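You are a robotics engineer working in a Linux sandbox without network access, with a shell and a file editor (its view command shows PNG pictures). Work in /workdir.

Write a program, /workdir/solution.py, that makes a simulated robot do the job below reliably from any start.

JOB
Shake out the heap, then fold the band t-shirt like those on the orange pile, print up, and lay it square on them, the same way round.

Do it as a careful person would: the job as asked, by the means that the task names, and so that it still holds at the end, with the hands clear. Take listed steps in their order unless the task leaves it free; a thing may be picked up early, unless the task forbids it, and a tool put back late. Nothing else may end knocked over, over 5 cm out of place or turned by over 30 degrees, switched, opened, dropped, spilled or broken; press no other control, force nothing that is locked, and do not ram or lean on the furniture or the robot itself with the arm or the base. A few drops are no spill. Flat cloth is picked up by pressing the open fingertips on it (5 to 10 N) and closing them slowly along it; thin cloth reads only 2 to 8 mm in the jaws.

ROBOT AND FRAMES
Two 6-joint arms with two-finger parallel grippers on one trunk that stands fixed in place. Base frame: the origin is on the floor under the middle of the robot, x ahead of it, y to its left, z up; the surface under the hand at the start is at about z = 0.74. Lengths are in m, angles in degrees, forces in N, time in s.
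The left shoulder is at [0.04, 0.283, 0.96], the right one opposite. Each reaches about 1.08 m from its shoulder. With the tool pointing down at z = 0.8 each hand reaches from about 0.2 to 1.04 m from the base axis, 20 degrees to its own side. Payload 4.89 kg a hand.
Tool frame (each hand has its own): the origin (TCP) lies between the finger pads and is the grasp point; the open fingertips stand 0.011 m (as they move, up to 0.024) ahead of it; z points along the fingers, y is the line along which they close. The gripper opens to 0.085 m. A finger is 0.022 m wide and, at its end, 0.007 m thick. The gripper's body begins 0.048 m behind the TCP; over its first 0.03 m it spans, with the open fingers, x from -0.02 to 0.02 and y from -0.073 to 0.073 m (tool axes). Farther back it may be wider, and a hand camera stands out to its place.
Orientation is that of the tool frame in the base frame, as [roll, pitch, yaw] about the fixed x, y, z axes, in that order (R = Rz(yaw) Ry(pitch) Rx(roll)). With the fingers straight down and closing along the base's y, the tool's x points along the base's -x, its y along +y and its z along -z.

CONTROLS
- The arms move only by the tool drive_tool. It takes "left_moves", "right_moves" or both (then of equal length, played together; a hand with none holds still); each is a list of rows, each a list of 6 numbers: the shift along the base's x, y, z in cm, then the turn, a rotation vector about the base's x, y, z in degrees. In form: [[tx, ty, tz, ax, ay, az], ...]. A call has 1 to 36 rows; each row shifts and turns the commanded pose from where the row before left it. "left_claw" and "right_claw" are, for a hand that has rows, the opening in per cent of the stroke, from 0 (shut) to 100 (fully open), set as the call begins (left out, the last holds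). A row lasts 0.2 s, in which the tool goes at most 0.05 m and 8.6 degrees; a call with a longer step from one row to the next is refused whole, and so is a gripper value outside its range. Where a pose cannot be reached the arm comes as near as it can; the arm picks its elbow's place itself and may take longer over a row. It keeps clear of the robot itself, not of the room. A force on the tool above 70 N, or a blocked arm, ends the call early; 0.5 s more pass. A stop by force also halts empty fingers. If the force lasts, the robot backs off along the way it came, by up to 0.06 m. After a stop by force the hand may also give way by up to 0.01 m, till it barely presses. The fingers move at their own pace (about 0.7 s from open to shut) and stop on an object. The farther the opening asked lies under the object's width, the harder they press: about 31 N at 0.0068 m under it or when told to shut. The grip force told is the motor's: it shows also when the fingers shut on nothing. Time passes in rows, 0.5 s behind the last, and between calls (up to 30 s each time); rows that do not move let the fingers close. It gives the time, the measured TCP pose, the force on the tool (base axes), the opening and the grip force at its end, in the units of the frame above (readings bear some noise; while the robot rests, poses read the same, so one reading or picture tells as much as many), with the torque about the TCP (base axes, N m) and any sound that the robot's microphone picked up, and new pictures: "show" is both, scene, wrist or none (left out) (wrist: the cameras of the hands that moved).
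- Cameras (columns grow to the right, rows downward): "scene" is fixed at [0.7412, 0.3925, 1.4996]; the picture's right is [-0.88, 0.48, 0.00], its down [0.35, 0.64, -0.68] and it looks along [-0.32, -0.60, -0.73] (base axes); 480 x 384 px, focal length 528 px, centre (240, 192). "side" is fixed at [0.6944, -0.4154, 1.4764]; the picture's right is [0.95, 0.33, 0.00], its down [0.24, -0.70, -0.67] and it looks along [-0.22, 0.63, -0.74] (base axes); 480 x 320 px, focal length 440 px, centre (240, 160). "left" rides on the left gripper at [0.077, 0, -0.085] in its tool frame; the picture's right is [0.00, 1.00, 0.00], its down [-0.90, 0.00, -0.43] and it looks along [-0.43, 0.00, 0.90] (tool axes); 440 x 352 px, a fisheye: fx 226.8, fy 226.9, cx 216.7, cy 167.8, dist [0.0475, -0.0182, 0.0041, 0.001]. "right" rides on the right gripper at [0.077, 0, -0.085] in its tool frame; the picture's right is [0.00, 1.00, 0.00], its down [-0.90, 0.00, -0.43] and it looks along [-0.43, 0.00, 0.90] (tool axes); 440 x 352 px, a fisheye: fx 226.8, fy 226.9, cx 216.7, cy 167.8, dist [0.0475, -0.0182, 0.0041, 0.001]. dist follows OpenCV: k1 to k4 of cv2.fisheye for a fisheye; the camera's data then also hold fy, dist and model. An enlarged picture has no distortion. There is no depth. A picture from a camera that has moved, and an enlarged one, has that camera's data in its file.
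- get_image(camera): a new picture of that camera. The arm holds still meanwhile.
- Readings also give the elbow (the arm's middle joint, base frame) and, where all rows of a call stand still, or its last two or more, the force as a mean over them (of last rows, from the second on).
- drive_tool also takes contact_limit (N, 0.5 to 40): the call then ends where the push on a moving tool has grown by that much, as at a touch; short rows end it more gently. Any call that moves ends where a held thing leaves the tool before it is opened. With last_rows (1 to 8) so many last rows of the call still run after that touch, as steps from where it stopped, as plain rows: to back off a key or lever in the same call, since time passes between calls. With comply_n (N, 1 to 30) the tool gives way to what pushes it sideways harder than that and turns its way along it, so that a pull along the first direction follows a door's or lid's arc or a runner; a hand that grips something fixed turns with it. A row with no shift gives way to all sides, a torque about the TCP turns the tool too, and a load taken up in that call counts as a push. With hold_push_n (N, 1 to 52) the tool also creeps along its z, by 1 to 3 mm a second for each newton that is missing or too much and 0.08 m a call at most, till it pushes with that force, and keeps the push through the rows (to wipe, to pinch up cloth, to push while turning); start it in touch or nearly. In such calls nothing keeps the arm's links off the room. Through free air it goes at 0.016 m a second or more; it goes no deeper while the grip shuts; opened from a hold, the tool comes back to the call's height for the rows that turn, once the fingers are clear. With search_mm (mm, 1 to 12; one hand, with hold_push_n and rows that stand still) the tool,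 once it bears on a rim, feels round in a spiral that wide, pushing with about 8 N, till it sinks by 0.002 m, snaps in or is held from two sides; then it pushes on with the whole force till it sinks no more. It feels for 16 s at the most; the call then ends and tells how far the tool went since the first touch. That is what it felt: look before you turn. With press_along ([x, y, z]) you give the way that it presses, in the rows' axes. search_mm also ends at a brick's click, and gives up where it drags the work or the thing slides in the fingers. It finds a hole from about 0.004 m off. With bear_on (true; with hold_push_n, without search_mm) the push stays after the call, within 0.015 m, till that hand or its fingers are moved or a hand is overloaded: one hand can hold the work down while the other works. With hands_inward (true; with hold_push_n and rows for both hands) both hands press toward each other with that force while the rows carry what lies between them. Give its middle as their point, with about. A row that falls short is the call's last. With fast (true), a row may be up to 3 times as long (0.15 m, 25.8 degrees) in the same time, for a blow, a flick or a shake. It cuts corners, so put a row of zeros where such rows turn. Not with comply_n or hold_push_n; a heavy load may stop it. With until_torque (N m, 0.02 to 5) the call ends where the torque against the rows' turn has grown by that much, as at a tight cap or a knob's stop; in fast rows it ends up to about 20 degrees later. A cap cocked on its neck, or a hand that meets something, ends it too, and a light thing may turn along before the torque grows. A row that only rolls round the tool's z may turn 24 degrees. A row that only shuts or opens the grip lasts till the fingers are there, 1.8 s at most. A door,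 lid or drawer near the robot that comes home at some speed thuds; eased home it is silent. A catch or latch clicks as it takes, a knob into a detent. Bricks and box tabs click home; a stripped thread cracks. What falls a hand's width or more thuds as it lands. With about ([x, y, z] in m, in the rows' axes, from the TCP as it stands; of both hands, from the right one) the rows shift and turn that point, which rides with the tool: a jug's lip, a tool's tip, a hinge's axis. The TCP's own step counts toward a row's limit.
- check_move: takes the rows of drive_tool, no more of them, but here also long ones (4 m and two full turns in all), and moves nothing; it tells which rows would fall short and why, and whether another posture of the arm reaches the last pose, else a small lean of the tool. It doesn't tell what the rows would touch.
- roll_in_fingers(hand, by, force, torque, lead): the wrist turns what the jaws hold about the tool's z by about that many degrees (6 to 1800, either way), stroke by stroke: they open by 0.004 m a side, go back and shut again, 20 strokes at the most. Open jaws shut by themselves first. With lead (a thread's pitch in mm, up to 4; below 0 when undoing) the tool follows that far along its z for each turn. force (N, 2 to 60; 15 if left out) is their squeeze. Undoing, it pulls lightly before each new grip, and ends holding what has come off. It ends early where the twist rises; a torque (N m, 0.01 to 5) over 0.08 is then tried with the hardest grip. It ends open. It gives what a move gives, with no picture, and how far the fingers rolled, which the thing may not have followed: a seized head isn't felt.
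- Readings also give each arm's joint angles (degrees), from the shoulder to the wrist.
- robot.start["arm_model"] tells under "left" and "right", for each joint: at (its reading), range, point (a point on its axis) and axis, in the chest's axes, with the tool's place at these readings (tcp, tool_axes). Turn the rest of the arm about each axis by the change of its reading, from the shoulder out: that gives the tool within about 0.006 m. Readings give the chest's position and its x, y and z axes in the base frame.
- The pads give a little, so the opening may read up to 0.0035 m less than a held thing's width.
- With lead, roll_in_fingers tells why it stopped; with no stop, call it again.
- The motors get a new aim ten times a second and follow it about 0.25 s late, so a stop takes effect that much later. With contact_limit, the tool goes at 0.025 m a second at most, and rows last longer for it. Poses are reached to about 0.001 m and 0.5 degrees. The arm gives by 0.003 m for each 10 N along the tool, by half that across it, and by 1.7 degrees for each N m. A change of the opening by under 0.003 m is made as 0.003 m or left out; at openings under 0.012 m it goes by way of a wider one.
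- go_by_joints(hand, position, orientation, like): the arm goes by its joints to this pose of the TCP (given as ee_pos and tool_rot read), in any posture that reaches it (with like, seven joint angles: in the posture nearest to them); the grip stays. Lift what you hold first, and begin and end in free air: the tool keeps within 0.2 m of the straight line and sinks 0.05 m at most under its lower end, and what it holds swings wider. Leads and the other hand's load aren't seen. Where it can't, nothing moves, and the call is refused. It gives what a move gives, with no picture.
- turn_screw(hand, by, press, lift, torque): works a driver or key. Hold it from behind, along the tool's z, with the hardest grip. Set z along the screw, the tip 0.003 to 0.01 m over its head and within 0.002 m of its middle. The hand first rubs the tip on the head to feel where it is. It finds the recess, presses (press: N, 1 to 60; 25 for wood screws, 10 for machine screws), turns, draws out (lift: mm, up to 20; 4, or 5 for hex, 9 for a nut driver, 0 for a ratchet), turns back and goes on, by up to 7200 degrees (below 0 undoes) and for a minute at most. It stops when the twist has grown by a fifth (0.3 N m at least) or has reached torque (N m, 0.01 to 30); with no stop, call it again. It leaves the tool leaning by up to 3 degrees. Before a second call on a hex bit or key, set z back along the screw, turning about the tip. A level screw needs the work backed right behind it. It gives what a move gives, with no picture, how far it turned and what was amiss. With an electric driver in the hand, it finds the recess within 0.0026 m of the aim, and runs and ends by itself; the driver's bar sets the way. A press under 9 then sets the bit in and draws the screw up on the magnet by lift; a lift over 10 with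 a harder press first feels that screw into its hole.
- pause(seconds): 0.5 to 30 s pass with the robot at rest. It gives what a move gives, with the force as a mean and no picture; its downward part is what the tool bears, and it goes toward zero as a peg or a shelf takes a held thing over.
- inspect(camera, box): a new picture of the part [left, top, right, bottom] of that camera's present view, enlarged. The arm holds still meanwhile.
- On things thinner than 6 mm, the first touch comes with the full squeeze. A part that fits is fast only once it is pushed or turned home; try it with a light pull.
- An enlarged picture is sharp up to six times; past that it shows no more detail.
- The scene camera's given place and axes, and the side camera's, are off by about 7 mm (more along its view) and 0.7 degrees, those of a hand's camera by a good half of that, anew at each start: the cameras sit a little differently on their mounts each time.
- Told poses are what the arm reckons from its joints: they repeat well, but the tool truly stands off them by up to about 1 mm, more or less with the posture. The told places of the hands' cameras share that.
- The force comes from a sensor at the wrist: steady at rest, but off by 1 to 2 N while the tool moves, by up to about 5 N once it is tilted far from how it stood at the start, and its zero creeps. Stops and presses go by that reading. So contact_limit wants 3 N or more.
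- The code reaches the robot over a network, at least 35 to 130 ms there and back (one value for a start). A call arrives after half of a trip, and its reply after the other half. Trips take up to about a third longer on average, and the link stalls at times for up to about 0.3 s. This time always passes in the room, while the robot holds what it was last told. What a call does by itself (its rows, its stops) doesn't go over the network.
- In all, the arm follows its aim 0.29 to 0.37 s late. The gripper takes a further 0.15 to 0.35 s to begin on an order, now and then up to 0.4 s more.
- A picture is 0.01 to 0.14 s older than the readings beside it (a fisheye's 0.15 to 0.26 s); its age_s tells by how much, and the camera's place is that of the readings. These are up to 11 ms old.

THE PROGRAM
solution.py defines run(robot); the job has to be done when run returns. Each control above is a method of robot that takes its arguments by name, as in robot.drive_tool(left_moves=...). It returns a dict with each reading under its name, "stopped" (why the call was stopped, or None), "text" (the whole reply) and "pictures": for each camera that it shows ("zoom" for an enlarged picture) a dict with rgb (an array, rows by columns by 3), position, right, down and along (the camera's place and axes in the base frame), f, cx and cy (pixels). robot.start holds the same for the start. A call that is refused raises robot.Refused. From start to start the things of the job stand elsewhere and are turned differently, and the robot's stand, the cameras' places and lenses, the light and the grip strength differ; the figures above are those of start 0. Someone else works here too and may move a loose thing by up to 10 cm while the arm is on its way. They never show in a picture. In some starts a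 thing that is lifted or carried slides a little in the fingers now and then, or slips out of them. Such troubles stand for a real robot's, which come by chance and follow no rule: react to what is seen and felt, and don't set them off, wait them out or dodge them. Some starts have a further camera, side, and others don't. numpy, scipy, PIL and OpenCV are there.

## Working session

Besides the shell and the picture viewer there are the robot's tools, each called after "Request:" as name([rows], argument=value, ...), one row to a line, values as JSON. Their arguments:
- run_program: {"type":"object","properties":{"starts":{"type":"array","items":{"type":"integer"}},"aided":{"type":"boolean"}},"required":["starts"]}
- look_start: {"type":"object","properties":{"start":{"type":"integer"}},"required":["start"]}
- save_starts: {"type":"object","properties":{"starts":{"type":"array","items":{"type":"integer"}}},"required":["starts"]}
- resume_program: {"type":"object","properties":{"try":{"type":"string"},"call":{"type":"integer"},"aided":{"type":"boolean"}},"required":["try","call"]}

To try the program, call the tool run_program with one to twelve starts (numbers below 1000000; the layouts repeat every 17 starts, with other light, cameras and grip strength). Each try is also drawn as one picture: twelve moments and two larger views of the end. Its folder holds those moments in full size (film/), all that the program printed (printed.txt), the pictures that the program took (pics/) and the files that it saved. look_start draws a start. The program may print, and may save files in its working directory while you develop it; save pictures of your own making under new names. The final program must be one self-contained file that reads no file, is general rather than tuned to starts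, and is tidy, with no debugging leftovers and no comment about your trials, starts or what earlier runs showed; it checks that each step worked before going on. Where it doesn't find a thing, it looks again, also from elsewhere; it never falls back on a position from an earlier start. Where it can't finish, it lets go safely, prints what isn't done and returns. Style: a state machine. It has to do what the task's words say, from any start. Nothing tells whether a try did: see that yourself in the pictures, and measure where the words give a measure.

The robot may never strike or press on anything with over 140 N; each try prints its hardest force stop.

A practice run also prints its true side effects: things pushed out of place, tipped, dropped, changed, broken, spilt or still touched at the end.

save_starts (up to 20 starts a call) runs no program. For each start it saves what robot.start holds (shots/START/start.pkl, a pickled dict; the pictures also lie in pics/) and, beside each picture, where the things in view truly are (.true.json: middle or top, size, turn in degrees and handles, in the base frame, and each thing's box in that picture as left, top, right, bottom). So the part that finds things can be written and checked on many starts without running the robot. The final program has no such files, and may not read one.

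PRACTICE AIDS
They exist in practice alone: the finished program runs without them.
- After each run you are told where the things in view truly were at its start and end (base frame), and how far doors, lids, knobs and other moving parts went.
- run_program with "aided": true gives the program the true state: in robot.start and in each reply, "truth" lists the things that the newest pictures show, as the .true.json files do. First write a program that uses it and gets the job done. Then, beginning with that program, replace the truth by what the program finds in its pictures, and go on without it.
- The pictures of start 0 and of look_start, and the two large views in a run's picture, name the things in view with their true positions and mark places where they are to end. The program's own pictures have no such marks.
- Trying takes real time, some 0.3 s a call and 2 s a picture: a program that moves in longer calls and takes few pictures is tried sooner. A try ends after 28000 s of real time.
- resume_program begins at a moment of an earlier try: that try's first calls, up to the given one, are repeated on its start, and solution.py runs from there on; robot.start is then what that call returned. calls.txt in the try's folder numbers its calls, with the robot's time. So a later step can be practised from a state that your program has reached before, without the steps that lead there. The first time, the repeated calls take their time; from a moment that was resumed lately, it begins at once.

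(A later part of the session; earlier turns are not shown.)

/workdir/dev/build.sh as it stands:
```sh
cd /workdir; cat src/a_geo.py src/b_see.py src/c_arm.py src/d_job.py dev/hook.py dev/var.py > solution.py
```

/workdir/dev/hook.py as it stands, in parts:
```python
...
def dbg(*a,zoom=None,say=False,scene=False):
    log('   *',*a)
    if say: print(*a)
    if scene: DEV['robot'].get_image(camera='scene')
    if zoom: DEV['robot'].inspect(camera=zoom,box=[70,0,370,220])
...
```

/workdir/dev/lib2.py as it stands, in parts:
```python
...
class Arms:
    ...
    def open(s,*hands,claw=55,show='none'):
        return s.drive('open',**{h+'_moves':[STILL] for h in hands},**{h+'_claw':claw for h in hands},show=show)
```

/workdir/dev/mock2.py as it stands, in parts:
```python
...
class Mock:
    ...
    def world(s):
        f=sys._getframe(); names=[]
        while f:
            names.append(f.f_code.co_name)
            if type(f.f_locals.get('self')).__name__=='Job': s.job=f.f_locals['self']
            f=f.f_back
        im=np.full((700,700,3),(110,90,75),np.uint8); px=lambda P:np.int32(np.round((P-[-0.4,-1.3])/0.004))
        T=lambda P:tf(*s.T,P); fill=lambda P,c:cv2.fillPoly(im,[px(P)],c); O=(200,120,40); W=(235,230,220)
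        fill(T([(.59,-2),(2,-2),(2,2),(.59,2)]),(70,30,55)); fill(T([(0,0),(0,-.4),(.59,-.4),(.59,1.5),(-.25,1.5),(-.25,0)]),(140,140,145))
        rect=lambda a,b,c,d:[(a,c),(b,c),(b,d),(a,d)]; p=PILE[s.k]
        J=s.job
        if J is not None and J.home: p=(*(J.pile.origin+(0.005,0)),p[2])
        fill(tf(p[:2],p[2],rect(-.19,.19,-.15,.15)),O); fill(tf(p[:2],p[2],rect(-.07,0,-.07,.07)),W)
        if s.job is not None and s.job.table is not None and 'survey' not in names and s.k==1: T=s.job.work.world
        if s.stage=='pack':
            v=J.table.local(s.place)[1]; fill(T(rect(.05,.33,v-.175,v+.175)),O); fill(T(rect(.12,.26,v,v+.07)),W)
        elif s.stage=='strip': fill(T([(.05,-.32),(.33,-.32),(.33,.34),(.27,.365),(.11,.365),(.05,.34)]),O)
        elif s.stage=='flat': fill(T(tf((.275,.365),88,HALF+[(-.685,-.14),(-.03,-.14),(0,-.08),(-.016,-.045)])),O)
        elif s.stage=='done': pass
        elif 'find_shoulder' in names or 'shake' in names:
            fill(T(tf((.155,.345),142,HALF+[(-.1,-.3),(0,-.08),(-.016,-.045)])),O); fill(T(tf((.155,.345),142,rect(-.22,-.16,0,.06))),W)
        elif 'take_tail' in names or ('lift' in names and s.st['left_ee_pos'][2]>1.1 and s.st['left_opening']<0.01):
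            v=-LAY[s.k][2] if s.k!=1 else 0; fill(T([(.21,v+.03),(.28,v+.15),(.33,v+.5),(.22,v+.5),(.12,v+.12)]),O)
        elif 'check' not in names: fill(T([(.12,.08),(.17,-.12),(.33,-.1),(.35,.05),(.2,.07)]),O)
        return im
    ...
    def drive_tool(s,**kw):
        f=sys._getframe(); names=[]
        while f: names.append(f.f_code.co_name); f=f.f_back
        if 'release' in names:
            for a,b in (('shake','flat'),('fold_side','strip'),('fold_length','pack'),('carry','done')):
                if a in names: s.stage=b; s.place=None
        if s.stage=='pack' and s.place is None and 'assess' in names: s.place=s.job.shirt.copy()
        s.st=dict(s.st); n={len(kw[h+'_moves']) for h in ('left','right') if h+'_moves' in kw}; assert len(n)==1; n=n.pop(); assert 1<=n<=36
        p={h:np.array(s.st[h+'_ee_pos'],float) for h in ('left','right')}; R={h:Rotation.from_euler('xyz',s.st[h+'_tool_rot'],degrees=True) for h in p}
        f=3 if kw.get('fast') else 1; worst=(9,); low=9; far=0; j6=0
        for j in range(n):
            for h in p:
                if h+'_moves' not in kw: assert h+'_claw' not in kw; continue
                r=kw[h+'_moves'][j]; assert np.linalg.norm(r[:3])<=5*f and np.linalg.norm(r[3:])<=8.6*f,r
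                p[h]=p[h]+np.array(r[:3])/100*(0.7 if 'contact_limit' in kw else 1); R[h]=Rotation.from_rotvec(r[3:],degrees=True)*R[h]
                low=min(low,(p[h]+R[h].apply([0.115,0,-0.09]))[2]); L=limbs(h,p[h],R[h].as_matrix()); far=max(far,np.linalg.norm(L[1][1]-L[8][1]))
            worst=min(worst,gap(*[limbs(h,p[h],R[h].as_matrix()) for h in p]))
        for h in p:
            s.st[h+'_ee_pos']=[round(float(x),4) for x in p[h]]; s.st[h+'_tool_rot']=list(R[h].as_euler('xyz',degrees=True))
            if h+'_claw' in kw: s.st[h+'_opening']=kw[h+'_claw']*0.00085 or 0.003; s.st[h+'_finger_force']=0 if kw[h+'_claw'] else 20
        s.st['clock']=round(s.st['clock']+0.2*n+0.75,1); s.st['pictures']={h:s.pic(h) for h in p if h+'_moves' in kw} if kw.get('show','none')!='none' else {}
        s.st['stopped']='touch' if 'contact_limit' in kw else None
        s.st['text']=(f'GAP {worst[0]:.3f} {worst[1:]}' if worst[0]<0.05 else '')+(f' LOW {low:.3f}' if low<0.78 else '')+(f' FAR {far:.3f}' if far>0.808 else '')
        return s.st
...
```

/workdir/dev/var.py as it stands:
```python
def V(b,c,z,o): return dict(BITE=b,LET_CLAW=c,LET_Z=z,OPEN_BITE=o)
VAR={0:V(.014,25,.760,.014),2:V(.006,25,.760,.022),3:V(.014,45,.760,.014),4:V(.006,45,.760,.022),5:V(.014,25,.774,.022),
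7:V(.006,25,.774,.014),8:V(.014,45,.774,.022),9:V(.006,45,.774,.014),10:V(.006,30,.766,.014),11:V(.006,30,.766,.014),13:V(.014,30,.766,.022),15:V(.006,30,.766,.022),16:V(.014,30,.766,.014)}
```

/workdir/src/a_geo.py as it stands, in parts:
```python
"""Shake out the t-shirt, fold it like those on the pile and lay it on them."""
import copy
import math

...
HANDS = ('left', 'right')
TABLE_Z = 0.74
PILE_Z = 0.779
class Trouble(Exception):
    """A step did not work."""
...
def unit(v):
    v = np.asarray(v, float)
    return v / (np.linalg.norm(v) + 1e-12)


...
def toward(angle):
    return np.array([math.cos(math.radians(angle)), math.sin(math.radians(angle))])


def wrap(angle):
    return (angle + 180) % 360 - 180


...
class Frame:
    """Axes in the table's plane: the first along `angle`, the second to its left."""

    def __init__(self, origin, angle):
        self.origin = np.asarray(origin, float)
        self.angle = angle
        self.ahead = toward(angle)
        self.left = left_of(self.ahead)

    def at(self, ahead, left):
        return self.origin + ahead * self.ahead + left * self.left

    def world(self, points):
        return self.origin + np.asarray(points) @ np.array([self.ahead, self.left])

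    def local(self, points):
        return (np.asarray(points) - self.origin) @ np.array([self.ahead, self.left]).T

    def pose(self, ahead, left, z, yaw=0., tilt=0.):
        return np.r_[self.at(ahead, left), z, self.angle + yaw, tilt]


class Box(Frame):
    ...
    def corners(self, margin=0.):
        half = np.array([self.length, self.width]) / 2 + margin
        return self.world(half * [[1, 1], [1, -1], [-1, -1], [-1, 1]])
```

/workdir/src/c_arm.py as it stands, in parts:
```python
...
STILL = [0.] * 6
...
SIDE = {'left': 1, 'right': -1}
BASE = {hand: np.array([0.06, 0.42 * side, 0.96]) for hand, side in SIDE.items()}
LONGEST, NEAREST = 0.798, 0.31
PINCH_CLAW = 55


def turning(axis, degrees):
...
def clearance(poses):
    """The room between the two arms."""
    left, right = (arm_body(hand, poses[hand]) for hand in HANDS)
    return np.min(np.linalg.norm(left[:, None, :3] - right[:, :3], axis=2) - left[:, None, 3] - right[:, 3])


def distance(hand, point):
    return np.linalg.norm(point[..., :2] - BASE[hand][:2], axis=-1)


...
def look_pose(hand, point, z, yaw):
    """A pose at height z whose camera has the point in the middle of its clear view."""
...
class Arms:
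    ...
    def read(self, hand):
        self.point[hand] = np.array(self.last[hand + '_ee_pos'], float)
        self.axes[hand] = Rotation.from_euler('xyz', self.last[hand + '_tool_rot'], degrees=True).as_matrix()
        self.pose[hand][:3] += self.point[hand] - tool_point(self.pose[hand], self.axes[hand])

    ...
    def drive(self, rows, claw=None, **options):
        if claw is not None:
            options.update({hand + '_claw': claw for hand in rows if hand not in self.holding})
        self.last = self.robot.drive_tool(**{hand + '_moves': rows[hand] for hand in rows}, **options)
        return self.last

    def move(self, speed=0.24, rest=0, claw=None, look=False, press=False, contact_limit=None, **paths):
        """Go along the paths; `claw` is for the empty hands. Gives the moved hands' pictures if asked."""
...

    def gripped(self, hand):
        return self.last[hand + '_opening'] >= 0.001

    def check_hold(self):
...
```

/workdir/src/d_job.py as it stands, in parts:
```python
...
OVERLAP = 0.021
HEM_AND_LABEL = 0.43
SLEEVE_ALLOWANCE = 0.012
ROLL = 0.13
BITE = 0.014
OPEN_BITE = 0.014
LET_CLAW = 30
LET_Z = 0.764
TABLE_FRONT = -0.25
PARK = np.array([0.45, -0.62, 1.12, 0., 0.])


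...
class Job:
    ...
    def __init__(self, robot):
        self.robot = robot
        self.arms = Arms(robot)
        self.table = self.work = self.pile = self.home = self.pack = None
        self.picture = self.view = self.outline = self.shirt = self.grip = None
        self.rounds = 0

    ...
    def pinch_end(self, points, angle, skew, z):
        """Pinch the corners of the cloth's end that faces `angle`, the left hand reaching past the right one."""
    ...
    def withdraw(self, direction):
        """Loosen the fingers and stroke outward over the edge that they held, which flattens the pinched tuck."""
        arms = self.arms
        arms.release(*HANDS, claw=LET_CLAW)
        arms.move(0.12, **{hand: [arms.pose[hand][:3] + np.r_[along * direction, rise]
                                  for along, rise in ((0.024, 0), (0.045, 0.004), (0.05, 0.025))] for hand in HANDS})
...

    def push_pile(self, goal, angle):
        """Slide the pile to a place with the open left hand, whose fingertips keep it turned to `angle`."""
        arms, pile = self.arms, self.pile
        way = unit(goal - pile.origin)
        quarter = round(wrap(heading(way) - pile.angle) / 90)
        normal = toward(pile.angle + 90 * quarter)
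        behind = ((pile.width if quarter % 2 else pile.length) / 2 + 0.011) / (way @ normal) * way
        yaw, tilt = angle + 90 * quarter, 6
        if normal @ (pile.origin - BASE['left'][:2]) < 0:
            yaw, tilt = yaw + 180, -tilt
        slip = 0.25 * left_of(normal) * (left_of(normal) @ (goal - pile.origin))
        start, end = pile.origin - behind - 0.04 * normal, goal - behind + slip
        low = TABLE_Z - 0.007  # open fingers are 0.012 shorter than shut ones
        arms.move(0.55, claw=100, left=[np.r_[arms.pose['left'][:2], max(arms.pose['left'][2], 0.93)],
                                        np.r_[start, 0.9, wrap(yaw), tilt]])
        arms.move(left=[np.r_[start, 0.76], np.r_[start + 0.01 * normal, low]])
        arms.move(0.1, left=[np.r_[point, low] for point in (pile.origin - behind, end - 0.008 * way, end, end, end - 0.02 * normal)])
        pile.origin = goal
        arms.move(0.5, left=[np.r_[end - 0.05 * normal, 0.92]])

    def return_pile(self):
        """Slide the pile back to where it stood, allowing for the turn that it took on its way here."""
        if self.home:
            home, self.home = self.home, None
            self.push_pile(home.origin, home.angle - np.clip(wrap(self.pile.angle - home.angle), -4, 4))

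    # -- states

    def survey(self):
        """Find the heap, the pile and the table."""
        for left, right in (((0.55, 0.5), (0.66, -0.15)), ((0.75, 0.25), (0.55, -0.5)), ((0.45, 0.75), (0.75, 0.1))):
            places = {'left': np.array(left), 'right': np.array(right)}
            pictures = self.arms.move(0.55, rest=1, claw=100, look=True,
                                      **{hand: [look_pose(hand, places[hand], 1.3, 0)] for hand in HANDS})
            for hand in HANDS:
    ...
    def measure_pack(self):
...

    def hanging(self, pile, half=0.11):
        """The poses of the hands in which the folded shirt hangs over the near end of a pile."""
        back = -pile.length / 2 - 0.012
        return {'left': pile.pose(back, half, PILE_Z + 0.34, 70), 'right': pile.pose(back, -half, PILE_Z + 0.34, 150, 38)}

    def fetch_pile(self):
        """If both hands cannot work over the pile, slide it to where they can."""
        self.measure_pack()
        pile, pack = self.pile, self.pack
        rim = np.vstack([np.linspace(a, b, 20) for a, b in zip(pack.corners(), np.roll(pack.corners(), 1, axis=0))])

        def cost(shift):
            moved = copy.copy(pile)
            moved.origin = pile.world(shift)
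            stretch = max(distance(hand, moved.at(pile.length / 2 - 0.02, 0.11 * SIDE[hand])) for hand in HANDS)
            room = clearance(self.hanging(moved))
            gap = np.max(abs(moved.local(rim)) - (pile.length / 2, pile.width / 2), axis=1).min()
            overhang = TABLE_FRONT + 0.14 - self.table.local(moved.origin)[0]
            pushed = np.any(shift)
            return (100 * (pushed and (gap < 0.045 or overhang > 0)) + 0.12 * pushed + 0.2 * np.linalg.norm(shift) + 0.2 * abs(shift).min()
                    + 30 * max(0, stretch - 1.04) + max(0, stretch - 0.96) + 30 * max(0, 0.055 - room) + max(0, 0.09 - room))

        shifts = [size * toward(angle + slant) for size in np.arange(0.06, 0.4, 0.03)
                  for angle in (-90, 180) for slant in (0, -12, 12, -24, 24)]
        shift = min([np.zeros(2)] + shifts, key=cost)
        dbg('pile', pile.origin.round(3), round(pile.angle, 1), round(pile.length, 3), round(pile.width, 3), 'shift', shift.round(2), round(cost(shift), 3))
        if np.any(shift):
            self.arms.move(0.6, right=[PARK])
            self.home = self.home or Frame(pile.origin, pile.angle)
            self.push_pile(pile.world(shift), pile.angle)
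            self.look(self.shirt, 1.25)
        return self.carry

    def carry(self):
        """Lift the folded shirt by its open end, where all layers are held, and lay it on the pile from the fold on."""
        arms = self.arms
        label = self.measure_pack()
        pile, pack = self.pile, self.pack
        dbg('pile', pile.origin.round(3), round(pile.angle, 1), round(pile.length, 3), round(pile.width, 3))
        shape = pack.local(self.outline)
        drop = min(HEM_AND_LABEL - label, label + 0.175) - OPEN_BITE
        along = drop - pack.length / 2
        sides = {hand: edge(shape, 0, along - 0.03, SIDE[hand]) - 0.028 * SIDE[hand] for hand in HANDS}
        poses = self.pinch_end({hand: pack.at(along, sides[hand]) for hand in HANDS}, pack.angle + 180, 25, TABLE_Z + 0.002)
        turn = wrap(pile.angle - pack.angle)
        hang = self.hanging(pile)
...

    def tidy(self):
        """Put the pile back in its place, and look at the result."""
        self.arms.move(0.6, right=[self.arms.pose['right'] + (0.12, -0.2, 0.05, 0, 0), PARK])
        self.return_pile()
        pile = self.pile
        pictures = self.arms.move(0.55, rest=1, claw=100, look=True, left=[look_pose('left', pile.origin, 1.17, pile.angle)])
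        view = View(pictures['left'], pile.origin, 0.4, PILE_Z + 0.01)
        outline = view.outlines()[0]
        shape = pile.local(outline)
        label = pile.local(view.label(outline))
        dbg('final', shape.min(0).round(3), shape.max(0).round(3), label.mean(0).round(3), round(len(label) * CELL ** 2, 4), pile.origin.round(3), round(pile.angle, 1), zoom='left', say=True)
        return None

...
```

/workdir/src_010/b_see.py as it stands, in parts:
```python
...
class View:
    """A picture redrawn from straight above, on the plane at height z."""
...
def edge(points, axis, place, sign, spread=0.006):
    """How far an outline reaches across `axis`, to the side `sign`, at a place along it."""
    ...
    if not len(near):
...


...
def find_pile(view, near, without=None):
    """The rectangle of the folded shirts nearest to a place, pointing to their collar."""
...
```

```bash
cd /workdir; cp -r src src_013; python - <<'EOF'
import re
s=open('src/d_job.py').read()
a=s.index("    def return_pile(self):"); b=s.index("    # -- states")
s=s[:a]+'''    def beside(self, pile, gap, z):
        """The poses of the open hands next to the long sides of a pile."""
        return {hand: pile.pose(0, (self.pile.width / 2 + 0.011 + gap) * SIDE[hand], z, 90, -7 * SIDE[hand]) for hand in HANDS}

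    def swing_pile(self, goal, angle):
        """Slide and turn the pile on the table between both open hands."""
        arms, pile = self.arms, self.pile

        def paths(*places):
            return {hand: [self.beside(pile, gap, z)[hand] for gap, z in places] for hand in HANDS}

        arms.move(0.45, claw=100, **paths((0.05, 0.9)))
        arms.move(**paths((0.035, 0.765), (0.03, GLIDE_Z), (0.008, GLIDE_Z)))
        turn = wrap(angle - pile.angle)
        arms.squeeze_and_carry(pile.origin, goal - pile.origin, turn)
        pile.place(goal, pile.angle + turn)
        arms.move(**paths((0.025, GLIDE_Z + 0.002), (0.04, 0.88)))

    def move_pile(self, means, goal, angle):
        self.trail.append((means, self.pile.origin, self.pile.angle))
        means(goal, angle)

    def return_pile(self):
        """Take the pile back along the way that it came."""
        while self.trail:
            means, goal, angle = self.trail.pop()
            means(goal, angle)

'''+s[b:]
s=s.replace("self.table = self.work = self.pile = self.home = self.pack = None","self.table = self.work = self.pile = self.pack = None\n        self.trail = []")
s=s.replace("TABLE_FRONT = -0.25\n","TABLE_FRONT = -0.25\nGLIDE_Z = TABLE_Z - 0.007  # open fingers are 0.012 shorter than shut ones\n")
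s=s.replace('''        low = TABLE_Z - 0.007  # open fingers are 0.012 shorter than shut ones
''','''        arms.move(0.6, right=[np.r_[arms.pose['right'][:2] + 0.2 * unit(PARK[:2] - arms.pose['right'][:2]), max(arms.pose['right'][2], 0.95)], PARK])
''').replace("0.01 * normal, low]","0.01 * normal, GLIDE_Z]").replace("np.r_[point, low]","np.r_[point, GLIDE_Z]")
s=s.replace("        pile.origin = goal\n","        pile.place(goal, angle)\n")
a=s.index("    def hanging(self"); b=s.index("    def tidy(self)")
s=s[:a]+'''    def fetch_pile(self):
        """Bring the pile in line with the folded shirt, with its collar end next to the fold."""
        self.measure_pack()
        pile, pack = self.pile, self.pack
        rim = np.vstack([np.linspace(a, b, 20) for a, b in zip(pack.corners(), np.roll(pack.corners(), 1, axis=0))])

        def cost(shift):
            moved = Frame(pile.world(shift), pile.angle)
            poses = self.beside(moved, 0, GLIDE_Z)
            gap = np.max(abs(moved.local(rim)) - (pile.length / 2, pile.width / 2), axis=1).min()
            overhang = TABLE_FRONT + 0.14 - self.table.local(moved.origin)[0]
            return (100 * (np.any(shift) and (gap < 0.07 or overhang > 0)) + np.linalg.norm(shift) + abs(shift).min()
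                    + 30 * max(0, distance('right', poses['right']) - CLAMP_REACH) + 30 * max(0, 0.05 - clearance(poses)))

        shifts = [size * toward(angle + slant) for size in np.arange(0.04, 0.4, 0.02)
                  for angle in (-90, 180) for slant in (0, -12, 12, -24, 24)]
        shift = min([np.zeros(2)] + shifts, key=cost)
        places = [Frame(pack.at(-pack.length / 2, 0) - travel * toward(pack.angle + slant), pack.angle + 0.82 * slant)
                  for slant in range(0, 61, 4) for travel in np.arange(0.38, 0.55, 0.005)]
        places = [Frame(end.at(pile.length / 2, 0), end.angle) for end in places]
        place = next((place for place in places if np.linalg.norm(rim - place.origin, axis=1).min() > 0.24
                      and distance('right', place.at(0.02 - pile.length / 2, -0.11)) < DRAG_REACH), None)
        if place is None:
            raise Trouble('there is no place where both hands reach over the pile')
        dbg('pile', pile.origin.round(3), round(pile.angle, 1), round(pile.length, 3), round(pile.width, 3), 'shift', shift.round(2), round(cost(shift), 3),
            'place', place.origin.round(3), round(place.angle, 1))
        if np.any(shift):
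            self.move_pile(self.push_pile, pile.world(shift), pile.angle)
        self.move_pile(self.swing_pile, place.origin, place.angle)
        return self.carry

    def carry(self):
        """Draw the folded shirt by its fold over the pile."""
        arms, pile = self.arms, self.pile
        point = (pile.origin + self.pack.origin) / 2
        picture = arms.move(0.5, rest=1, look=True, left=[look_pose('left', point, 1.2, pile.angle + 90)],
                            right=[np.r_[(point + BASE['right'][:2]) / 2, 0.95]])['left']
        self.pile = pile = find_pile(View(picture, pile.origin, 0.4, PILE_Z - 0.004), pile.origin, self.pack.corners(0.015)) or pile
        self.picture = picture
        self.measure_pack()
        pack = self.pack
        dbg('pile', pile.origin.round(3), round(pile.angle, 1), round(pile.length, 3), round(pile.width, 3), zoom='left')
        shape = pack.local(self.outline)
        grips = {}
        for hand in HANDS:
            across = edge(shape, 0, 0.05 - pack.length / 2, -SIDE[hand]) + 0.03 * SIDE[hand]
            grips[hand] = edge(shape, 1, across, -1) + 0.014, across
        poses = self.pinch_end({hand: pack.world(grips[hand]) for hand in HANDS}, pack.angle + 180, 0, TABLE_Z + 0.001)
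        turn = wrap(pile.angle - pack.angle)
        back = np.array([pack.length / 2, 0])
        start, goal = pack.world(-back), pile.world((SETTLE, 0) - back)
        paths = {hand: [] for hand in HANDS}
        for share, turned, z in ((0, 0, 0.765), (0.06, 0.1, DRAG_Z - 0.015), (0.15, 0.28, DRAG_Z), (0.4, 0.6, DRAG_Z),
                                 (0.85, 0.95, DRAG_Z), (1, 1, PILE_Z + LET_Z - TABLE_Z)):
            bar = Frame(start + share * (goal - start), pack.angle + turned * turn)
            for hand in HANDS:
                paths[hand].append(np.r_[bar.world(grips[hand] + back), z, poses[hand][3] + turned * turn])
        arms.move(DRAG_SPEED, **paths)
        dbg('dragged', scene=True)
        self.withdraw(-pile.ahead)
        return self.tidy

'''+s[b:]
s=s.replace('''        self.arms.move(0.6, right=[self.arms.pose['right'] + (0.12, -0.2, 0.05, 0, 0), PARK])
        self.return_pile()
        pile = self.pile
''','''        dbg('laid', scene=True)
        self.return_pile()
        pile = self.pile
        self.arms.move(0.6, right=[PARK])
''')
s=s.replace("OPEN_BITE = 0.014\n","CLAMP_REACH = 0.89\nDRAG_REACH = 0.99\nDRAG_Z = 0.825\nDRAG_SPEED = 0.15\nSETTLE = 0.008\n").replace("HEM_AND_LABEL = 0.43\n","")
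open('src/d_job.py','w').write(s)

s=open('src/a_geo.py').read()
s=s.replace('''    def __init__(self, origin, angle):
        self.origin''','''    def __init__(self, origin, angle):
        self.place(origin, angle)

    def place(self, origin, angle):
        self.origin''').replace("import copy\n","")
open('src/a_geo.py','w').write(s)

s=open('src/c_arm.py').read()
s=s.replace('''    def gripped(self, hand):
        return self.last[hand + '_opening'] >= 0.001
''','''    def squeeze_and_carry(self, middle, shift, turn):
        """Press both hands lightly on what lies between them, and shift it and turn it about its middle."""
        count = math.ceil(max(np.linalg.norm(shift) / 0.02, abs(turn) / 5, 1))
        rows = [STILL] * 6 + [np.r_[100 * shift / count, 0, 0, 0, turn / count].tolist()] * count + [STILL]
        self.drive({hand: rows for hand in HANDS}, hold_push_n=SQUEEZE, hands_inward=True,
                   about=np.r_[middle - self.point['right'][:2], 0].tolist())
        for hand in HANDS:
            self.pose[hand][3] += turn
            self.read(hand)

    def gripped(self, hand):
        return self.last[hand + '_opening'] >= 0.0006
''').replace("PINCH_CLAW = 55\n","PINCH_CLAW = 55\nSQUEEZE = 6\n")
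open('src/c_arm.py','w').write(s)

s=open('dev/mock2.py').read()
s=s.replace("if J is not None and J.home: p=(*(J.pile.origin+(0.005,0)),p[2])","if J is not None and J.trail: p=(*(J.pile.origin+(0.005,0)),J.pile.angle)")
s=s.replace("rect(-.19,.19,-.15,.15)","rect(-.186,.186,-.146,.146)")
s=s.replace('''        for j in range(n):
            for h in p:
''','''        mid=p['right']+kw['about'] if 'about' in kw else None
        for j in range(n):
            if mid is not None:
                r=kw['right_moves'][j]; Q=Rotation.from_rotvec(r[3:],degrees=True)
                for h in p: p[h]=mid+Q.apply(p[h]-mid)
                mid=mid+np.array(r[:3])/100
            for h in p:
''')
open('dev/mock2.py','w').write(s)
EOF
echo "VAR={}" > dev/var.py; sh dev/build.sh; cd dev; python mock2.py 0 2 3 4 5 6 7 8 9 10 11 12 13 14 15 16 2>&1 | grep -v '^final'
```

```text
0 clock 135.2 cpu 1.5
    * shift 0.1 lead 0.1 height 0.12 strip [0.626 0.313] 90.0
    [39] fold_length n21 clk 71.2 (+5. ... ff 20 GAP 0.046 (0, 4)
    * pile [0.47  0.592] -18.1 0.358 0.279 shift [ 0.   -0.06] 0.06 place [0.606 0.305] -86.7
    [53] fetch_pile/move_pile/swing_pi ... ff 0 GAP -0.038 (0, 4)
    [54] carry n6 clk 100.0 (+2.0) rea ... ff 0 GAP 0.024 (0, 4)
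    [56] carry/pinch_end n4 clk 101.5 ... ff 0 GAP 0.023 (6, 4)
    [57] carry/pinch_end/pinch n2 clk ... ff 0 GAP 0.010 (4, 3)
    [58] carry/pinch_end/pinch n4 clk ... ff 0 GAP 0.009 (4, 3)
    [59] carry/pinch_end/pinch/claws n ... ff 20 GAP 0.009 (4, 3)
    [61] carry n18 clk 109.5 (+4.3) re ... ff 20 GAP 0.009 (4, 3) LOW 0.771
    [63] carry/withdraw/release/claws ... ff 0 GAP 0.034 (6, 4) LOW 0.771
    [64] carry/withdraw n3 clk 111.8 ( ... ff 0 GAP 0.035 (6, 4) LOW 0.772 FAR 0.841
    [65] carry/withdraw n1 clk 112.8 ( ... ff 0 GAP 0.035 (6, 4) FAR 0.834
    [67] tidy/return_pile/swing_pile n ... ff 0 GAP -0.062 (0, 4)
    [68] tidy/return_pile/swing_pile n ... ff 0 GAP -0.040 (0, 4)
2 clock 119.0 cpu 1.4
    * shift 0.26 lead 0.26 height 0.12 strip [0.691 0.219] 90.0
    [39] fold_length n24 clk 72.0 (+5. ... ff 20 GAP 0.049 (0, 4)
    * pile [0.467 0.506] 1.3 0.357 0.282 shift [0. 0.] 0.0 place [0.566 0.377] -70.3
    [48] fetch_pile/move_pile/swing_pi ... ff 0 GAP -0.020 (0, 4)
    [49] carry n6 clk 91.0 (+2.0) real ... ff 0 GAP 0.044 (0, 4)
    [51] carry/pinch_end n4 clk 92.5 ( ... ff 0 GAP 0.026 (6, 4)
    [52] carry/pinch_end/pinch n2 clk ... ff 0 GAP 0.011 (4, 3)
    [53] carry/pinch_end/pinch n4 clk ... ff 0 GAP 0.011 (4, 3)
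    [54] carry/pinch_end/pinch/claws n ... ff 20 GAP 0.012 (4, 3)
    [56] carry n20 clk 101.0 (+4.8) re ... ff 20 GAP 0.010 (4, 3) LOW 0.765 FAR 0.829
    [58] carry/withdraw/release/claws ... ff 0 GAP 0.019 (6, 4) LOW 0.765 FAR 0.829
    [59] carry/withdraw n3 clk 103.3 ( ... ff 0 GAP 0.020 (6, 4) LOW 0.766 FAR 0.860
    [60] carry/withdraw n1 clk 104.2 ( ... ff 0 GAP 0.019 (6, 4) FAR 0.854
    [62] tidy/return_pile/swing_pile n ... ff 0 GAP -0.054 (6, 4)
    [63] tidy/return_pile/swing_pile n ... ff 0 GAP -0.016 (0, 4)
3 clock 137.6 cpu 1.4
    * shift 0.21 lead 0.21 height 0.12 strip [0.743 0.26 ] 90.0
    [39] fold_length n24 clk 71.8 (+5. ... ff 20 GAP 0.042 (0, 4)
    * pile [0.539 0.501] 11.8 0.356 0.282 shift [-0.02 -0.04] 0.056 place [0.617 0.369] -70.3
    [53] fetch_pile/move_pile/swing_pi ... ff 0 GAP -0.016 (0, 4)
    [54] carry n6 clk 100.5 (+2.0) rea ... ff 0 GAP 0.049 (0, 4)
    [56] carry/pinch_end n5 clk 102.2 ... ff 0 GAP 0.020 (6, 4)
    [57] carry/pinch_end/pinch n2 clk ... ff 0 GAP 0.010 (4, 3)
    [58] carry/pinch_end/pinch n4 clk ... ff 0 GAP 0.010 (4, 3)
    [59] carry/pinch_end/pinch/claws n ... ff 20 GAP 0.010 (4, 3)
    [61] carry n19 clk 110.5 (+4.5) re ... ff 20 GAP 0.008 (4, 3) LOW 0.764 FAR 0.849
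    [63] carry/withdraw/release/claws ... ff 0 GAP 0.015 (6, 4) LOW 0.764 FAR 0.849
    [64] carry/withdraw n3 clk 112.8 ( ... ff 0 GAP 0.017 (6, 4) LOW 0.765 FAR 0.878
    [65] carry/withdraw n1 clk 113.8 ( ... ff 0 GAP 0.015 (6, 4) FAR 0.871
    [67] tidy/return_pile/swing_pile n ... ff 0 GAP -0.038 (6, 4)
    [68] tidy/return_pile/swing_pile n ... ff 0 GAP -0.009 (0, 4)
4 clock 137.8 cpu 1.4
    * shift 0.16 lead 0.16 height 0.12 strip [0.626 0.261] 90.1
    [39] fold_length n22 clk 71.4 (+5. ... ff 20 GAP 0.045 (0, 4)
    * pile [0.443 0.536] 10.1 0.354 0.282 shift [ 0.   -0.04] 0.04 place [0.605 0.314] -86.7
    [53] fetch_pile/move_pile/swing_pi ... ff 0 GAP -0.040 (0, 4)
    [54] carry n6 clk 101.5 (+2.0) rea ... ff 0 GAP 0.020 (0, 4)
    [56] carry/pinch_end n4 clk 103.0 ... ff 0 GAP 0.024 (6, 4)
    [57] carry/pinch_end/pinch n2 clk ... ff 0 GAP 0.010 (4, 3)
    [58] carry/pinch_end/pinch n4 clk ... ff 0 GAP 0.010 (4, 3)
    [59] carry/pinch_end/pinch/claws n ... ff 20 GAP 0.010 (4, 3)
    [61] carry n19 clk 111.3 (+4.5) re ... ff 20 GAP 0.010 (4, 3) LOW 0.771 FAR 0.809
    [63] carry/withdraw/release/claws ... ff 0 GAP 0.034 (6, 4) LOW 0.771 FAR 0.809
    [64] carry/withdraw n3 clk 113.5 ( ... ff 0 GAP 0.035 (6, 4) LOW 0.772 FAR 0.846
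    [65] carry/withdraw n1 clk 114.5 ( ... ff 0 GAP 0.035 (6, 4) FAR 0.839
    [67] tidy/return_pile/swing_pile n ... ff 0 GAP -0.063 (0, 4)
    [68] tidy/return_pile/swing_pile n ... ff 0 GAP -0.039 (0, 4)
5 clock 117.0 cpu 1.3
    * shift 0.31 lead 0.31 height 0.12 strip [0.691 0.172] 90.0
    [39] fold_length n25 clk 71.8 (+5. ... ff 20 GAP 0.048 (0, 4)
    * pile [0.479 0.366] -9.4 0.356 0.281 shift [0. 0.] 0.0 place [0.564 0.381] -70.3
    [48] fetch_pile/move_pile/swing_pi ... ff 0 GAP -0.021 (0, 4)
    [49] carry n6 clk 89.8 (+2.0) real ... ff 0 GAP 0.042 (0, 4)
    [51] carry/pinch_end n4 clk 91.3 ( ... ff 0 GAP 0.026 (6, 4)
    [52] carry/pinch_end/pinch n2 clk ... ff 0 GAP 0.012 (4, 3)
    [53] carry/pinch_end/pinch n4 clk ... ff 0 GAP 0.012 (4, 3)
    [54] carry/pinch_end/pinch/claws n ... ff 20 GAP 0.012 (4, 3)
    [56] carry n20 clk 99.8 (+4.8) rea ... ff 20 GAP 0.011 (4, 3) LOW 0.765 FAR 0.831
    [58] carry/withdraw/release/claws ... ff 0 GAP 0.019 (6, 4) LOW 0.765 FAR 0.831
    [59] carry/withdraw n3 clk 102.1 ( ... ff 0 GAP 0.020 (6, 4) LOW 0.766 FAR 0.862
    [60] carry/withdraw n1 clk 103.0 ( ... ff 0 GAP 0.019 (6, 4) FAR 0.856
    [62] tidy/return_pile/swing_pile n ... ff 0 GAP -0.054 (6, 4)
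    [63] tidy/return_pile/swing_pile n ... ff 0 GAP -0.017 (0, 4)
6 clock 135.7 cpu 1.4
    * shift 0.26 lead 0.26 height 0.12 strip [0.738 0.217] 90.0
    [39] fold_length n24 clk 72.0 (+5. ... ff 20 GAP 0.042 (0, 4)
    * pile [0.545 0.48 ] 0.0 0.351 0.282 shift [ 0.   -0.04] 0.04 place [0.615 0.37 ] -70.3
    [53] fetch_pile/move_pile/swing_pi ... ff 0 GAP -0.016 (0, 4)
    [54] carry n6 clk 100.2 (+2.0) rea ... ff 0 GAP 0.048 (0, 4)
    [56] carry/pinch_end n5 clk 102.0 ... ff 0 GAP 0.021 (6, 4)
    [57] carry/pinch_end/pinch n2 clk ... ff 0 GAP 0.010 (4, 3)
    [58] carry/pinch_end/pinch n4 clk ... ff 0 GAP 0.010 (4, 3)
    [59] carry/pinch_end/pinch/claws n ... ff 20 GAP 0.010 (4, 3)
    [61] carry n19 clk 110.3 (+4.5) re ... ff 20 GAP 0.009 (4, 3) LOW 0.764 FAR 0.847
    [63] carry/withdraw/release/claws ... ff 0 GAP 0.015 (6, 4) LOW 0.764 FAR 0.847
    [64] carry/withdraw n3 clk 112.5 ( ... ff 0 GAP 0.017 (6, 4) LOW 0.765 FAR 0.876
    [65] carry/withdraw n1 clk 113.5 ( ... ff 0 GAP 0.015 (6, 4) FAR 0.870
    [67] tidy/return_pile/swing_pile n ... ff 0 GAP -0.042 (6, 4)
    [68] tidy/return_pile/swing_pile n ... ff 0 GAP -0.009 (0, 4)
7 clock 136.9 cpu 1.4
    * shift 0.03 lead 0.03 height 0.12 strip [0.639 0.412] 90.0
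    [35] fold_length/pinch_end/pinch n ... ff 0 GAP 0.046 (0, 4)
    [39] fold_length n20 clk 70.8 (+4. ... ff 20 GAP 0.048 (0, 4)
    * pile [0.46  0.699] -15.1 0.357 0.281 shift [ 0.   -0.16] 0.16 place [0.579 0.337] -80.2
    [52] fetch_pile/move_pile/swing_pi ... ff 0 GAP 0.048 (0, 4)
    [53] fetch_pile/move_pile/swing_pi ... ff 0 GAP -0.032 (0, 4)
    [54] carry n6 clk 100.8 (+2.0) rea ... ff 0 GAP 0.033 (0, 4)
    [56] carry/pinch_end n4 clk 102.3 ... ff 0 GAP 0.026 (6, 4)
    [57] carry/pinch_end/pinch n2 clk ... ff 0 GAP 0.011 (4, 3)
    [58] carry/pinch_end/pinch n4 clk ... ff 0 GAP 0.011 (4, 3)
    [59] carry/pinch_end/pinch/claws n ... ff 20 GAP 0.011 (4, 3)
    [61] carry n19 clk 110.5 (+4.5) re ... ff 20 GAP 0.011 (4, 3) LOW 0.769 FAR 0.809
    [63] carry/withdraw/release/claws ... ff 0 GAP 0.029 (6, 4) LOW 0.769 FAR 0.809
    [64] carry/withdraw n3 clk 112.8 ( ... ff 0 GAP 0.030 (6, 4) LOW 0.770 FAR 0.844
    [65] carry/withdraw n1 clk 113.8 ( ... ff 0 GAP 0.029 (6, 4) FAR 0.838
    [67] tidy/return_pile/swing_pile n ... ff 0 GAP -0.051 (0, 4)
    [68] tidy/return_pile/swing_pile n ... ff 0 GAP -0.029 (0, 4)
8 clock 137.3 cpu 1.4
    * shift 0.13 lead 0.13 height 0.12 strip [0.689 0.361] 90.0
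    [39] fold_length n21 clk 71.2 (+5. ... ff 20 GAP 0.046 (0, 4)
    * pile [0.485 0.676] -4.9 0.356 0.279 shift [ 0.   -0.16] 0.16 place [0.565 0.388] -70.3
    [53] fetch_pile/move_pile/swing_pi ... ff 0 GAP -0.022 (0, 4)
    [54] carry n6 clk 101.0 (+2.0) rea ... ff 0 GAP 0.039 (0, 4)
    [56] carry/pinch_end n4 clk 102.5 ... ff 0 GAP 0.027 (6, 4)
    [57] carry/pinch_end/pinch n2 clk ... ff 0 GAP 0.012 (4, 3)
    [58] carry/pinch_end/pinch n4 clk ... ff 0 GAP 0.012 (4, 3)
    [59] carry/pinch_end/pinch/claws n ... ff 20 GAP 0.012 (4, 3)
    [61] carry n19 clk 110.8 (+4.6) re ... ff 20 GAP 0.011 (4, 3) LOW 0.765 FAR 0.838
    [63] carry/withdraw/release/claws ... ff 0 GAP 0.019 (6, 4) LOW 0.765 FAR 0.838
    [64] carry/withdraw n3 clk 113.1 ( ... ff 0 GAP 0.021 (6, 4) LOW 0.766 FAR 0.869
    [65] carry/withdraw n1 clk 114.0 ( ... ff 0 GAP 0.019 (6, 4) FAR 0.863
    [67] tidy/return_pile/swing_pile n ... ff 0 GAP -0.049 (6, 4)
    [68] tidy/return_pile/swing_pile n ... ff 0 GAP -0.020 (0, 4)
9 clock 139.7 cpu 1.4
    * shift 0.15 lead 0.15 height 0.12 strip [0.64  0.273] 90.0
    [39] fold_length n22 clk 71.4 (+5. ... ff 20 GAP 0.048 (0, 4)
    * pile [0.455 0.574] 16.8 0.356 0.281 shift [-0.02 -0.08] 0.097 place [0.598 0.325] -83.4
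    [53] fetch_pile/move_pile/swing_pi ... ff 0 GAP -0.037 (0, 4)
    [54] carry n6 clk 101.8 (+2.0) rea ... ff 0 GAP 0.026 (0, 4)
    [56] carry/pinch_end n4 clk 103.3 ... ff 0 GAP 0.024 (6, 4)
    [57] carry/pinch_end/pinch n2 clk ... ff 0 GAP 0.010 (4, 3)
    [58] carry/pinch_end/pinch n4 clk ... ff 0 GAP 0.010 (4, 3)
    [59] carry/pinch_end/pinch/claws n ... ff 20 GAP 0.010 (4, 3)
    [61] carry n20 clk 111.8 (+4.8) re ... ff 20 GAP 0.010 (4, 3) LOW 0.770 FAR 0.814
    [63] carry/withdraw/release/claws ... ff 0 GAP 0.031 (6, 4) LOW 0.770 FAR 0.814
    [64] carry/withdraw n3 clk 114.1 ( ... ff 0 GAP 0.032 (6, 4) LOW 0.771 FAR 0.849
    [65] carry/withdraw n1 clk 115.0 ( ... ff 0 GAP 0.032 (6, 4) FAR 0.843
    [67] tidy/return_pile/swing_pile n ... ff 0 GAP -0.060 (0, 4)
    [68] tidy/return_pile/swing_pile n ... ff 0 GAP -0.035 (0, 4)
10 clock 139.6 cpu 1.5
    * shift 0.07 lead 0.07 height 0.12 strip [0.69 0.42] 90.0
    [35] fold_length/pinch_end/pinch n ... ff 0 GAP 0.047 (0, 4)
    [39] fold_length n21 clk 70.4 (+5. ... ff 20 GAP 0.046 (0, 4)
    * pile [0.515 0.648] 16.3 0.358 0.28 shift [-0.04 -0.2 ] 0.242 place [0.565 0.388] -70.3
    [52] fetch_pile/move_pile/swing_pi ... ff 0 GAP 0.050 (0, 4)
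    [53] fetch_pile/move_pile/swing_pi ... ff 0 GAP -0.023 (0, 4)
    [54] carry n6 clk 101.5 (+2.0) rea ... ff 0 GAP 0.039 (0, 4)
    [56] carry/pinch_end n4 clk 103.0 ... ff 0 GAP 0.027 (6, 4)
    [57] carry/pinch_end/pinch n2 clk ... ff 0 GAP 0.012 (4, 3)
    [58] carry/pinch_end/pinch n4 clk ... ff 0 GAP 0.012 (4, 3)
    [59] carry/pinch_end/pinch/claws n ... ff 20 GAP 0.012 (4, 3)
    [61] carry n19 clk 111.3 (+4.5) re ... ff 20 GAP 0.011 (4, 3) LOW 0.765 FAR 0.836
    [63] carry/withdraw/release/claws ... ff 0 GAP 0.019 (6, 4) LOW 0.765 FAR 0.836
    [64] carry/withdraw n3 clk 113.5 ( ... ff 0 GAP 0.020 (6, 4) LOW 0.766 FAR 0.867
    [65] carry/withdraw n1 clk 114.5 ( ... ff 0 GAP 0.019 (6, 4) FAR 0.860
    [67] tidy/return_pile/swing_pile n ... ff 0 GAP -0.052 (6, 4)
    [68] tidy/return_pile/swing_pile n ... ff 0 GAP -0.019 (0, 4)
11 clock 135.8 cpu 1.4
    * shift 0.17 lead 0.17 height 0.12 strip [0.738 0.314] 90.0
    [39] fold_length n22 clk 71.4 (+5. ... ff 20 GAP 0.039 (0, 4)
    * pile [0.562 0.543] 0.0 0.348 0.276 shift [ 0.   -0.08] 0.08 place [0.59  0.378] -67.0
    [53] fetch_pile/move_pile/swing_pi ... ff 0 GAP -0.003 (0, 4)
    [56] carry/pinch_end n5 clk 101.8 ... ff 0 GAP 0.022 (6, 4)
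    [57] carry/pinch_end/pinch n2 clk ... ff 0 GAP 0.010 (4, 3)
    [58] carry/pinch_end/pinch n4 clk ... ff 0 GAP 0.010 (4, 3)
    [59] carry/pinch_end/pinch/claws n ... ff 20 GAP 0.010 (4, 3)
    [61] carry n20 clk 110.2 (+4.7) re ... ff 20 GAP 0.007 (4, 3) LOW 0.764 FAR 0.838
    [63] carry/withdraw/release/claws ... ff 0 GAP 0.013 (6, 4) LOW 0.764 FAR 0.838
    [64] carry/withdraw n3 clk 112.5 ( ... ff 0 GAP 0.014 (6, 4) LOW 0.764 FAR 0.866
    [65] carry/withdraw n1 clk 113.5 ( ... ff 0 GAP 0.012 (6, 4) FAR 0.860
    [67] tidy/return_pile/swing_pile n ... ff 0 GAP -0.057 (6, 4)
    [68] tidy/return_pile/swing_pile n ... ff 0 GAP 0.002 (0, 4)
12 clock 136.7 cpu 1.4
    * shift 0.03 lead 0.03 height 0.12 strip [0.689 0.46 ] 90.0
    [34] fold_length/pinch_end n6 clk ... ff 0 GAP 0.040 (0, 4)
    [35] fold_length/pinch_end/pinch n ... ff 0 GAP 0.034 (0, 4)
    [39] fold_length n20 clk 70.8 (+4. ... ff 20 GAP 0.046 (0, 4)
    * pile [0.449 0.672] -3.2 0.357 0.282 shift [ 0.   -0.14] 0.14 place [0.564 0.388] -70.3
    [52] fetch_pile/move_pile/swing_pi ... ff 0 GAP 0.048 (0, 4)
    [53] fetch_pile/move_pile/swing_pi ... ff 0 GAP -0.024 (0, 4)
    [54] carry n6 clk 100.5 (+2.0) rea ... ff 0 GAP 0.038 (0, 4)
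    [56] carry/pinch_end n4 clk 102.0 ... ff 0 GAP 0.030 (6, 4)
    [57] carry/pinch_end/pinch n2 clk ... ff 0 GAP 0.015 (4, 3)
    [58] carry/pinch_end/pinch n4 clk ... ff 0 GAP 0.015 (4, 3)
    [59] carry/pinch_end/pinch/claws n ... ff 20 GAP 0.015 (4, 3)
    [61] carry n19 clk 110.3 (+4.5) re ... ff 20 GAP 0.014 (4, 3) LOW 0.765 FAR 0.834
    [63] carry/withdraw/release/claws ... ff 0 GAP 0.021 (6, 4) LOW 0.765 FAR 0.834
    [64] carry/withdraw n3 clk 112.5 ( ... ff 0 GAP 0.022 (6, 4) LOW 0.766 FAR 0.865
    [65] carry/withdraw n1 clk 113.5 ( ... ff 0 GAP 0.021 (6, 4) FAR 0.858
    [67] tidy/return_pile/swing_pile n ... ff 0 GAP -0.050 (6, 4)
    [68] tidy/return_pile/swing_pile n ... ff 0 GAP -0.020 (0, 4)
13 clock 139.7 cpu 1.5
    * shift 0.03 lead 0.03 height 0.12 strip [0.638 0.42 ] 90.0
    [35] fold_length/pinch_end/pinch n ... ff 0 GAP 0.040 (0, 4)
    [39] fold_length n20 clk 70.8 (+4. ... ff 20 GAP 0.046 (0, 4)
    * pile [0.461 0.724] 0.0 0.351 0.273 shift [ 0.   -0.22] 0.22 place [0.579 0.348] -80.2
    [53] fetch_pile/move_pile/swing_pi ... ff 0 GAP -0.027 (0, 4)
    [54] carry n6 clk 101.8 (+2.0) rea ... ff 0 GAP 0.032 (0, 4)
    [56] carry/pinch_end n4 clk 103.3 ... ff 0 GAP 0.027 (6, 4)
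    [57] carry/pinch_end/pinch n2 clk ... ff 0 GAP 0.012 (4, 3)
    [58] carry/pinch_end/pinch n4 clk ... ff 0 GAP 0.011 (4, 3)
    [59] carry/pinch_end/pinch/claws n ... ff 20 GAP 0.011 (4, 3)
    [61] carry n21 clk 112.0 (+5.0) re ... ff 20 GAP 0.011 (4, 3) LOW 0.769 FAR 0.820
    [63] carry/withdraw/release/claws ... ff 0 GAP 0.029 (6, 4) LOW 0.769 FAR 0.820
    [64] carry/withdraw n3 clk 114.3 ( ... ff 0 GAP 0.031 (6, 4) LOW 0.770 FAR 0.855
    [65] carry/withdraw n1 clk 115.2 ( ... ff 0 GAP 0.030 (6, 4) FAR 0.849
    [67] tidy/return_pile/swing_pile n ... ff 0 GAP -0.055 (0, 4)
    [68] tidy/return_pile/swing_pile n ... ff 0 GAP -0.031 (0, 4)
14 clock 118.2 cpu 1.3
    * shift 0.31 lead 0.31 height 0.12 strip [0.691 0.173] 90.0
    [39] fold_length n25 clk 72.0 (+5. ... ff 20 GAP 0.048 (0, 4)
    * pile [0.522 0.402] 0.0 0.348 0.279 shift [0. 0.] 0.0 place [0.565 0.38 ] -70.3
    [48] fetch_pile/move_pile/swing_pi ... ff 0 GAP -0.019 (0, 4)
    [49] carry n6 clk 90.5 (+2.0) real ... ff 0 GAP 0.043 (0, 4)
    [51] carry/pinch_end n4 clk 92.0 ( ... ff 0 GAP 0.026 (6, 4)
    [52] carry/pinch_end/pinch n2 clk ... ff 0 GAP 0.012 (4, 3)
    [53] carry/pinch_end/pinch n4 clk ... ff 0 GAP 0.012 (4, 3)
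    [54] carry/pinch_end/pinch/claws n ... ff 20 GAP 0.012 (4, 3)
    [56] carry n20 clk 100.5 (+4.7) re ... ff 20 GAP 0.011 (4, 3) LOW 0.765 FAR 0.833
    [58] carry/withdraw/release/claws ... ff 0 GAP 0.019 (6, 4) LOW 0.765 FAR 0.833
    [59] carry/withdraw n3 clk 102.8 ( ... ff 0 GAP 0.020 (6, 4) LOW 0.766 FAR 0.863
    [60] carry/withdraw n1 clk 103.8 ( ... ff 0 GAP 0.019 (6, 4) FAR 0.857
    [62] tidy/return_pile/swing_pile n ... ff 0 GAP -0.054 (6, 4)
    [63] tidy/return_pile/swing_pile n ... ff 0 GAP -0.017 (0, 4)
15 clock 138.8 cpu 1.5
    * shift 0.15 lead 0.15 height 0.12 strip [0.638 0.273] 90.0
    [39] fold_length n22 clk 71.4 (+5. ... ff 20 GAP 0.047 (0, 4)
    * pile [0.473 0.573] 17.9 0.354 0.281 shift [-0.07 -0.03] 0.116 place [0.598 0.325] -83.4
    [53] fetch_pile/move_pile/swing_pi ... ff 0 GAP -0.038 (0, 4)
    [54] carry n6 clk 101.5 (+2.0) rea ... ff 0 GAP 0.026 (0, 4)
    [56] carry/pinch_end n4 clk 103.0 ... ff 0 GAP 0.024 (6, 4)
    [57] carry/pinch_end/pinch n2 clk ... ff 0 GAP 0.010 (4, 3)
    [58] carry/pinch_end/pinch n4 clk ... ff 0 GAP 0.010 (4, 3)
    [59] carry/pinch_end/pinch/claws n ... ff 20 GAP 0.010 (4, 3)
    [61] carry n20 clk 111.5 (+4.7) re ... ff 20 GAP 0.010 (4, 3) LOW 0.770 FAR 0.813
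    [63] carry/withdraw/release/claws ... ff 0 GAP 0.031 (6, 4) LOW 0.770 FAR 0.813
    [64] carry/withdraw n3 clk 113.8 ( ... ff 0 GAP 0.033 (6, 4) LOW 0.771 FAR 0.849
    [65] carry/withdraw n1 clk 114.8 ( ... ff 0 GAP 0.032 (6, 4) FAR 0.843
    [67] tidy/return_pile/swing_pile n ... ff 0 GAP -0.060 (0, 4)
    [68] tidy/return_pile/swing_pile n ... ff 0 GAP -0.034 (0, 4)
TROUBLE carry the cloth is out of reach
TROUBLE carry the cloth is out of reach
TROUBLE carry the cloth is out of reach
16 clock 191.2 cpu 2.2
    * shift 0.37 lead 0.19 height 0.37 strip [0.826 0.221] 90.0
    [39] fold_length n30 clk 72.8 (+6. ... ff 20 GAP 0.020 (3, 5)
    * pile [0.668 0.418] 10.3 0.358 0.281 shift [-0.11  0.05] 0.169 place [0.555 0.448] -50.6
    [53] fetch_pile/move_pile/swing_pi ... ff 0 GAP 0.023 (0, 4)
    * TROUBLE carry the cloth is out of reach
    [57] recover/return_pile/swing_pil ... ff 0 GAP 0.026 (0, 4)
    [58] recover/return_pile/swing_pil ... ff 0 GAP 0.033 (0, 4)
    * pile [0.668 0.418] 10.5 0.359 0.281 shift [-0.11  0.05] 0.169 place [0.555 0.445] -50.6
    [76] fetch_pile/move_pile/swing_pi ... ff 0 GAP 0.025 (0, 4)
    * TROUBLE carry the cloth is out of reach
    [80] recover/return_pile/swing_pil ... ff 0 GAP 0.029 (0, 4)
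    [81] recover/return_pile/swing_pil ... ff 0 GAP 0.035 (0, 4)
    * pile [0.669 0.418] 10.3 0.359 0.281 shift [-0.11  0.05] 0.169 place [0.555 0.445] -50.6
    [99] fetch_pile/move_pile/swing_pi ... ff 0 GAP 0.025 (0, 4)
    * TROUBLE carry the cloth is out of reach
```

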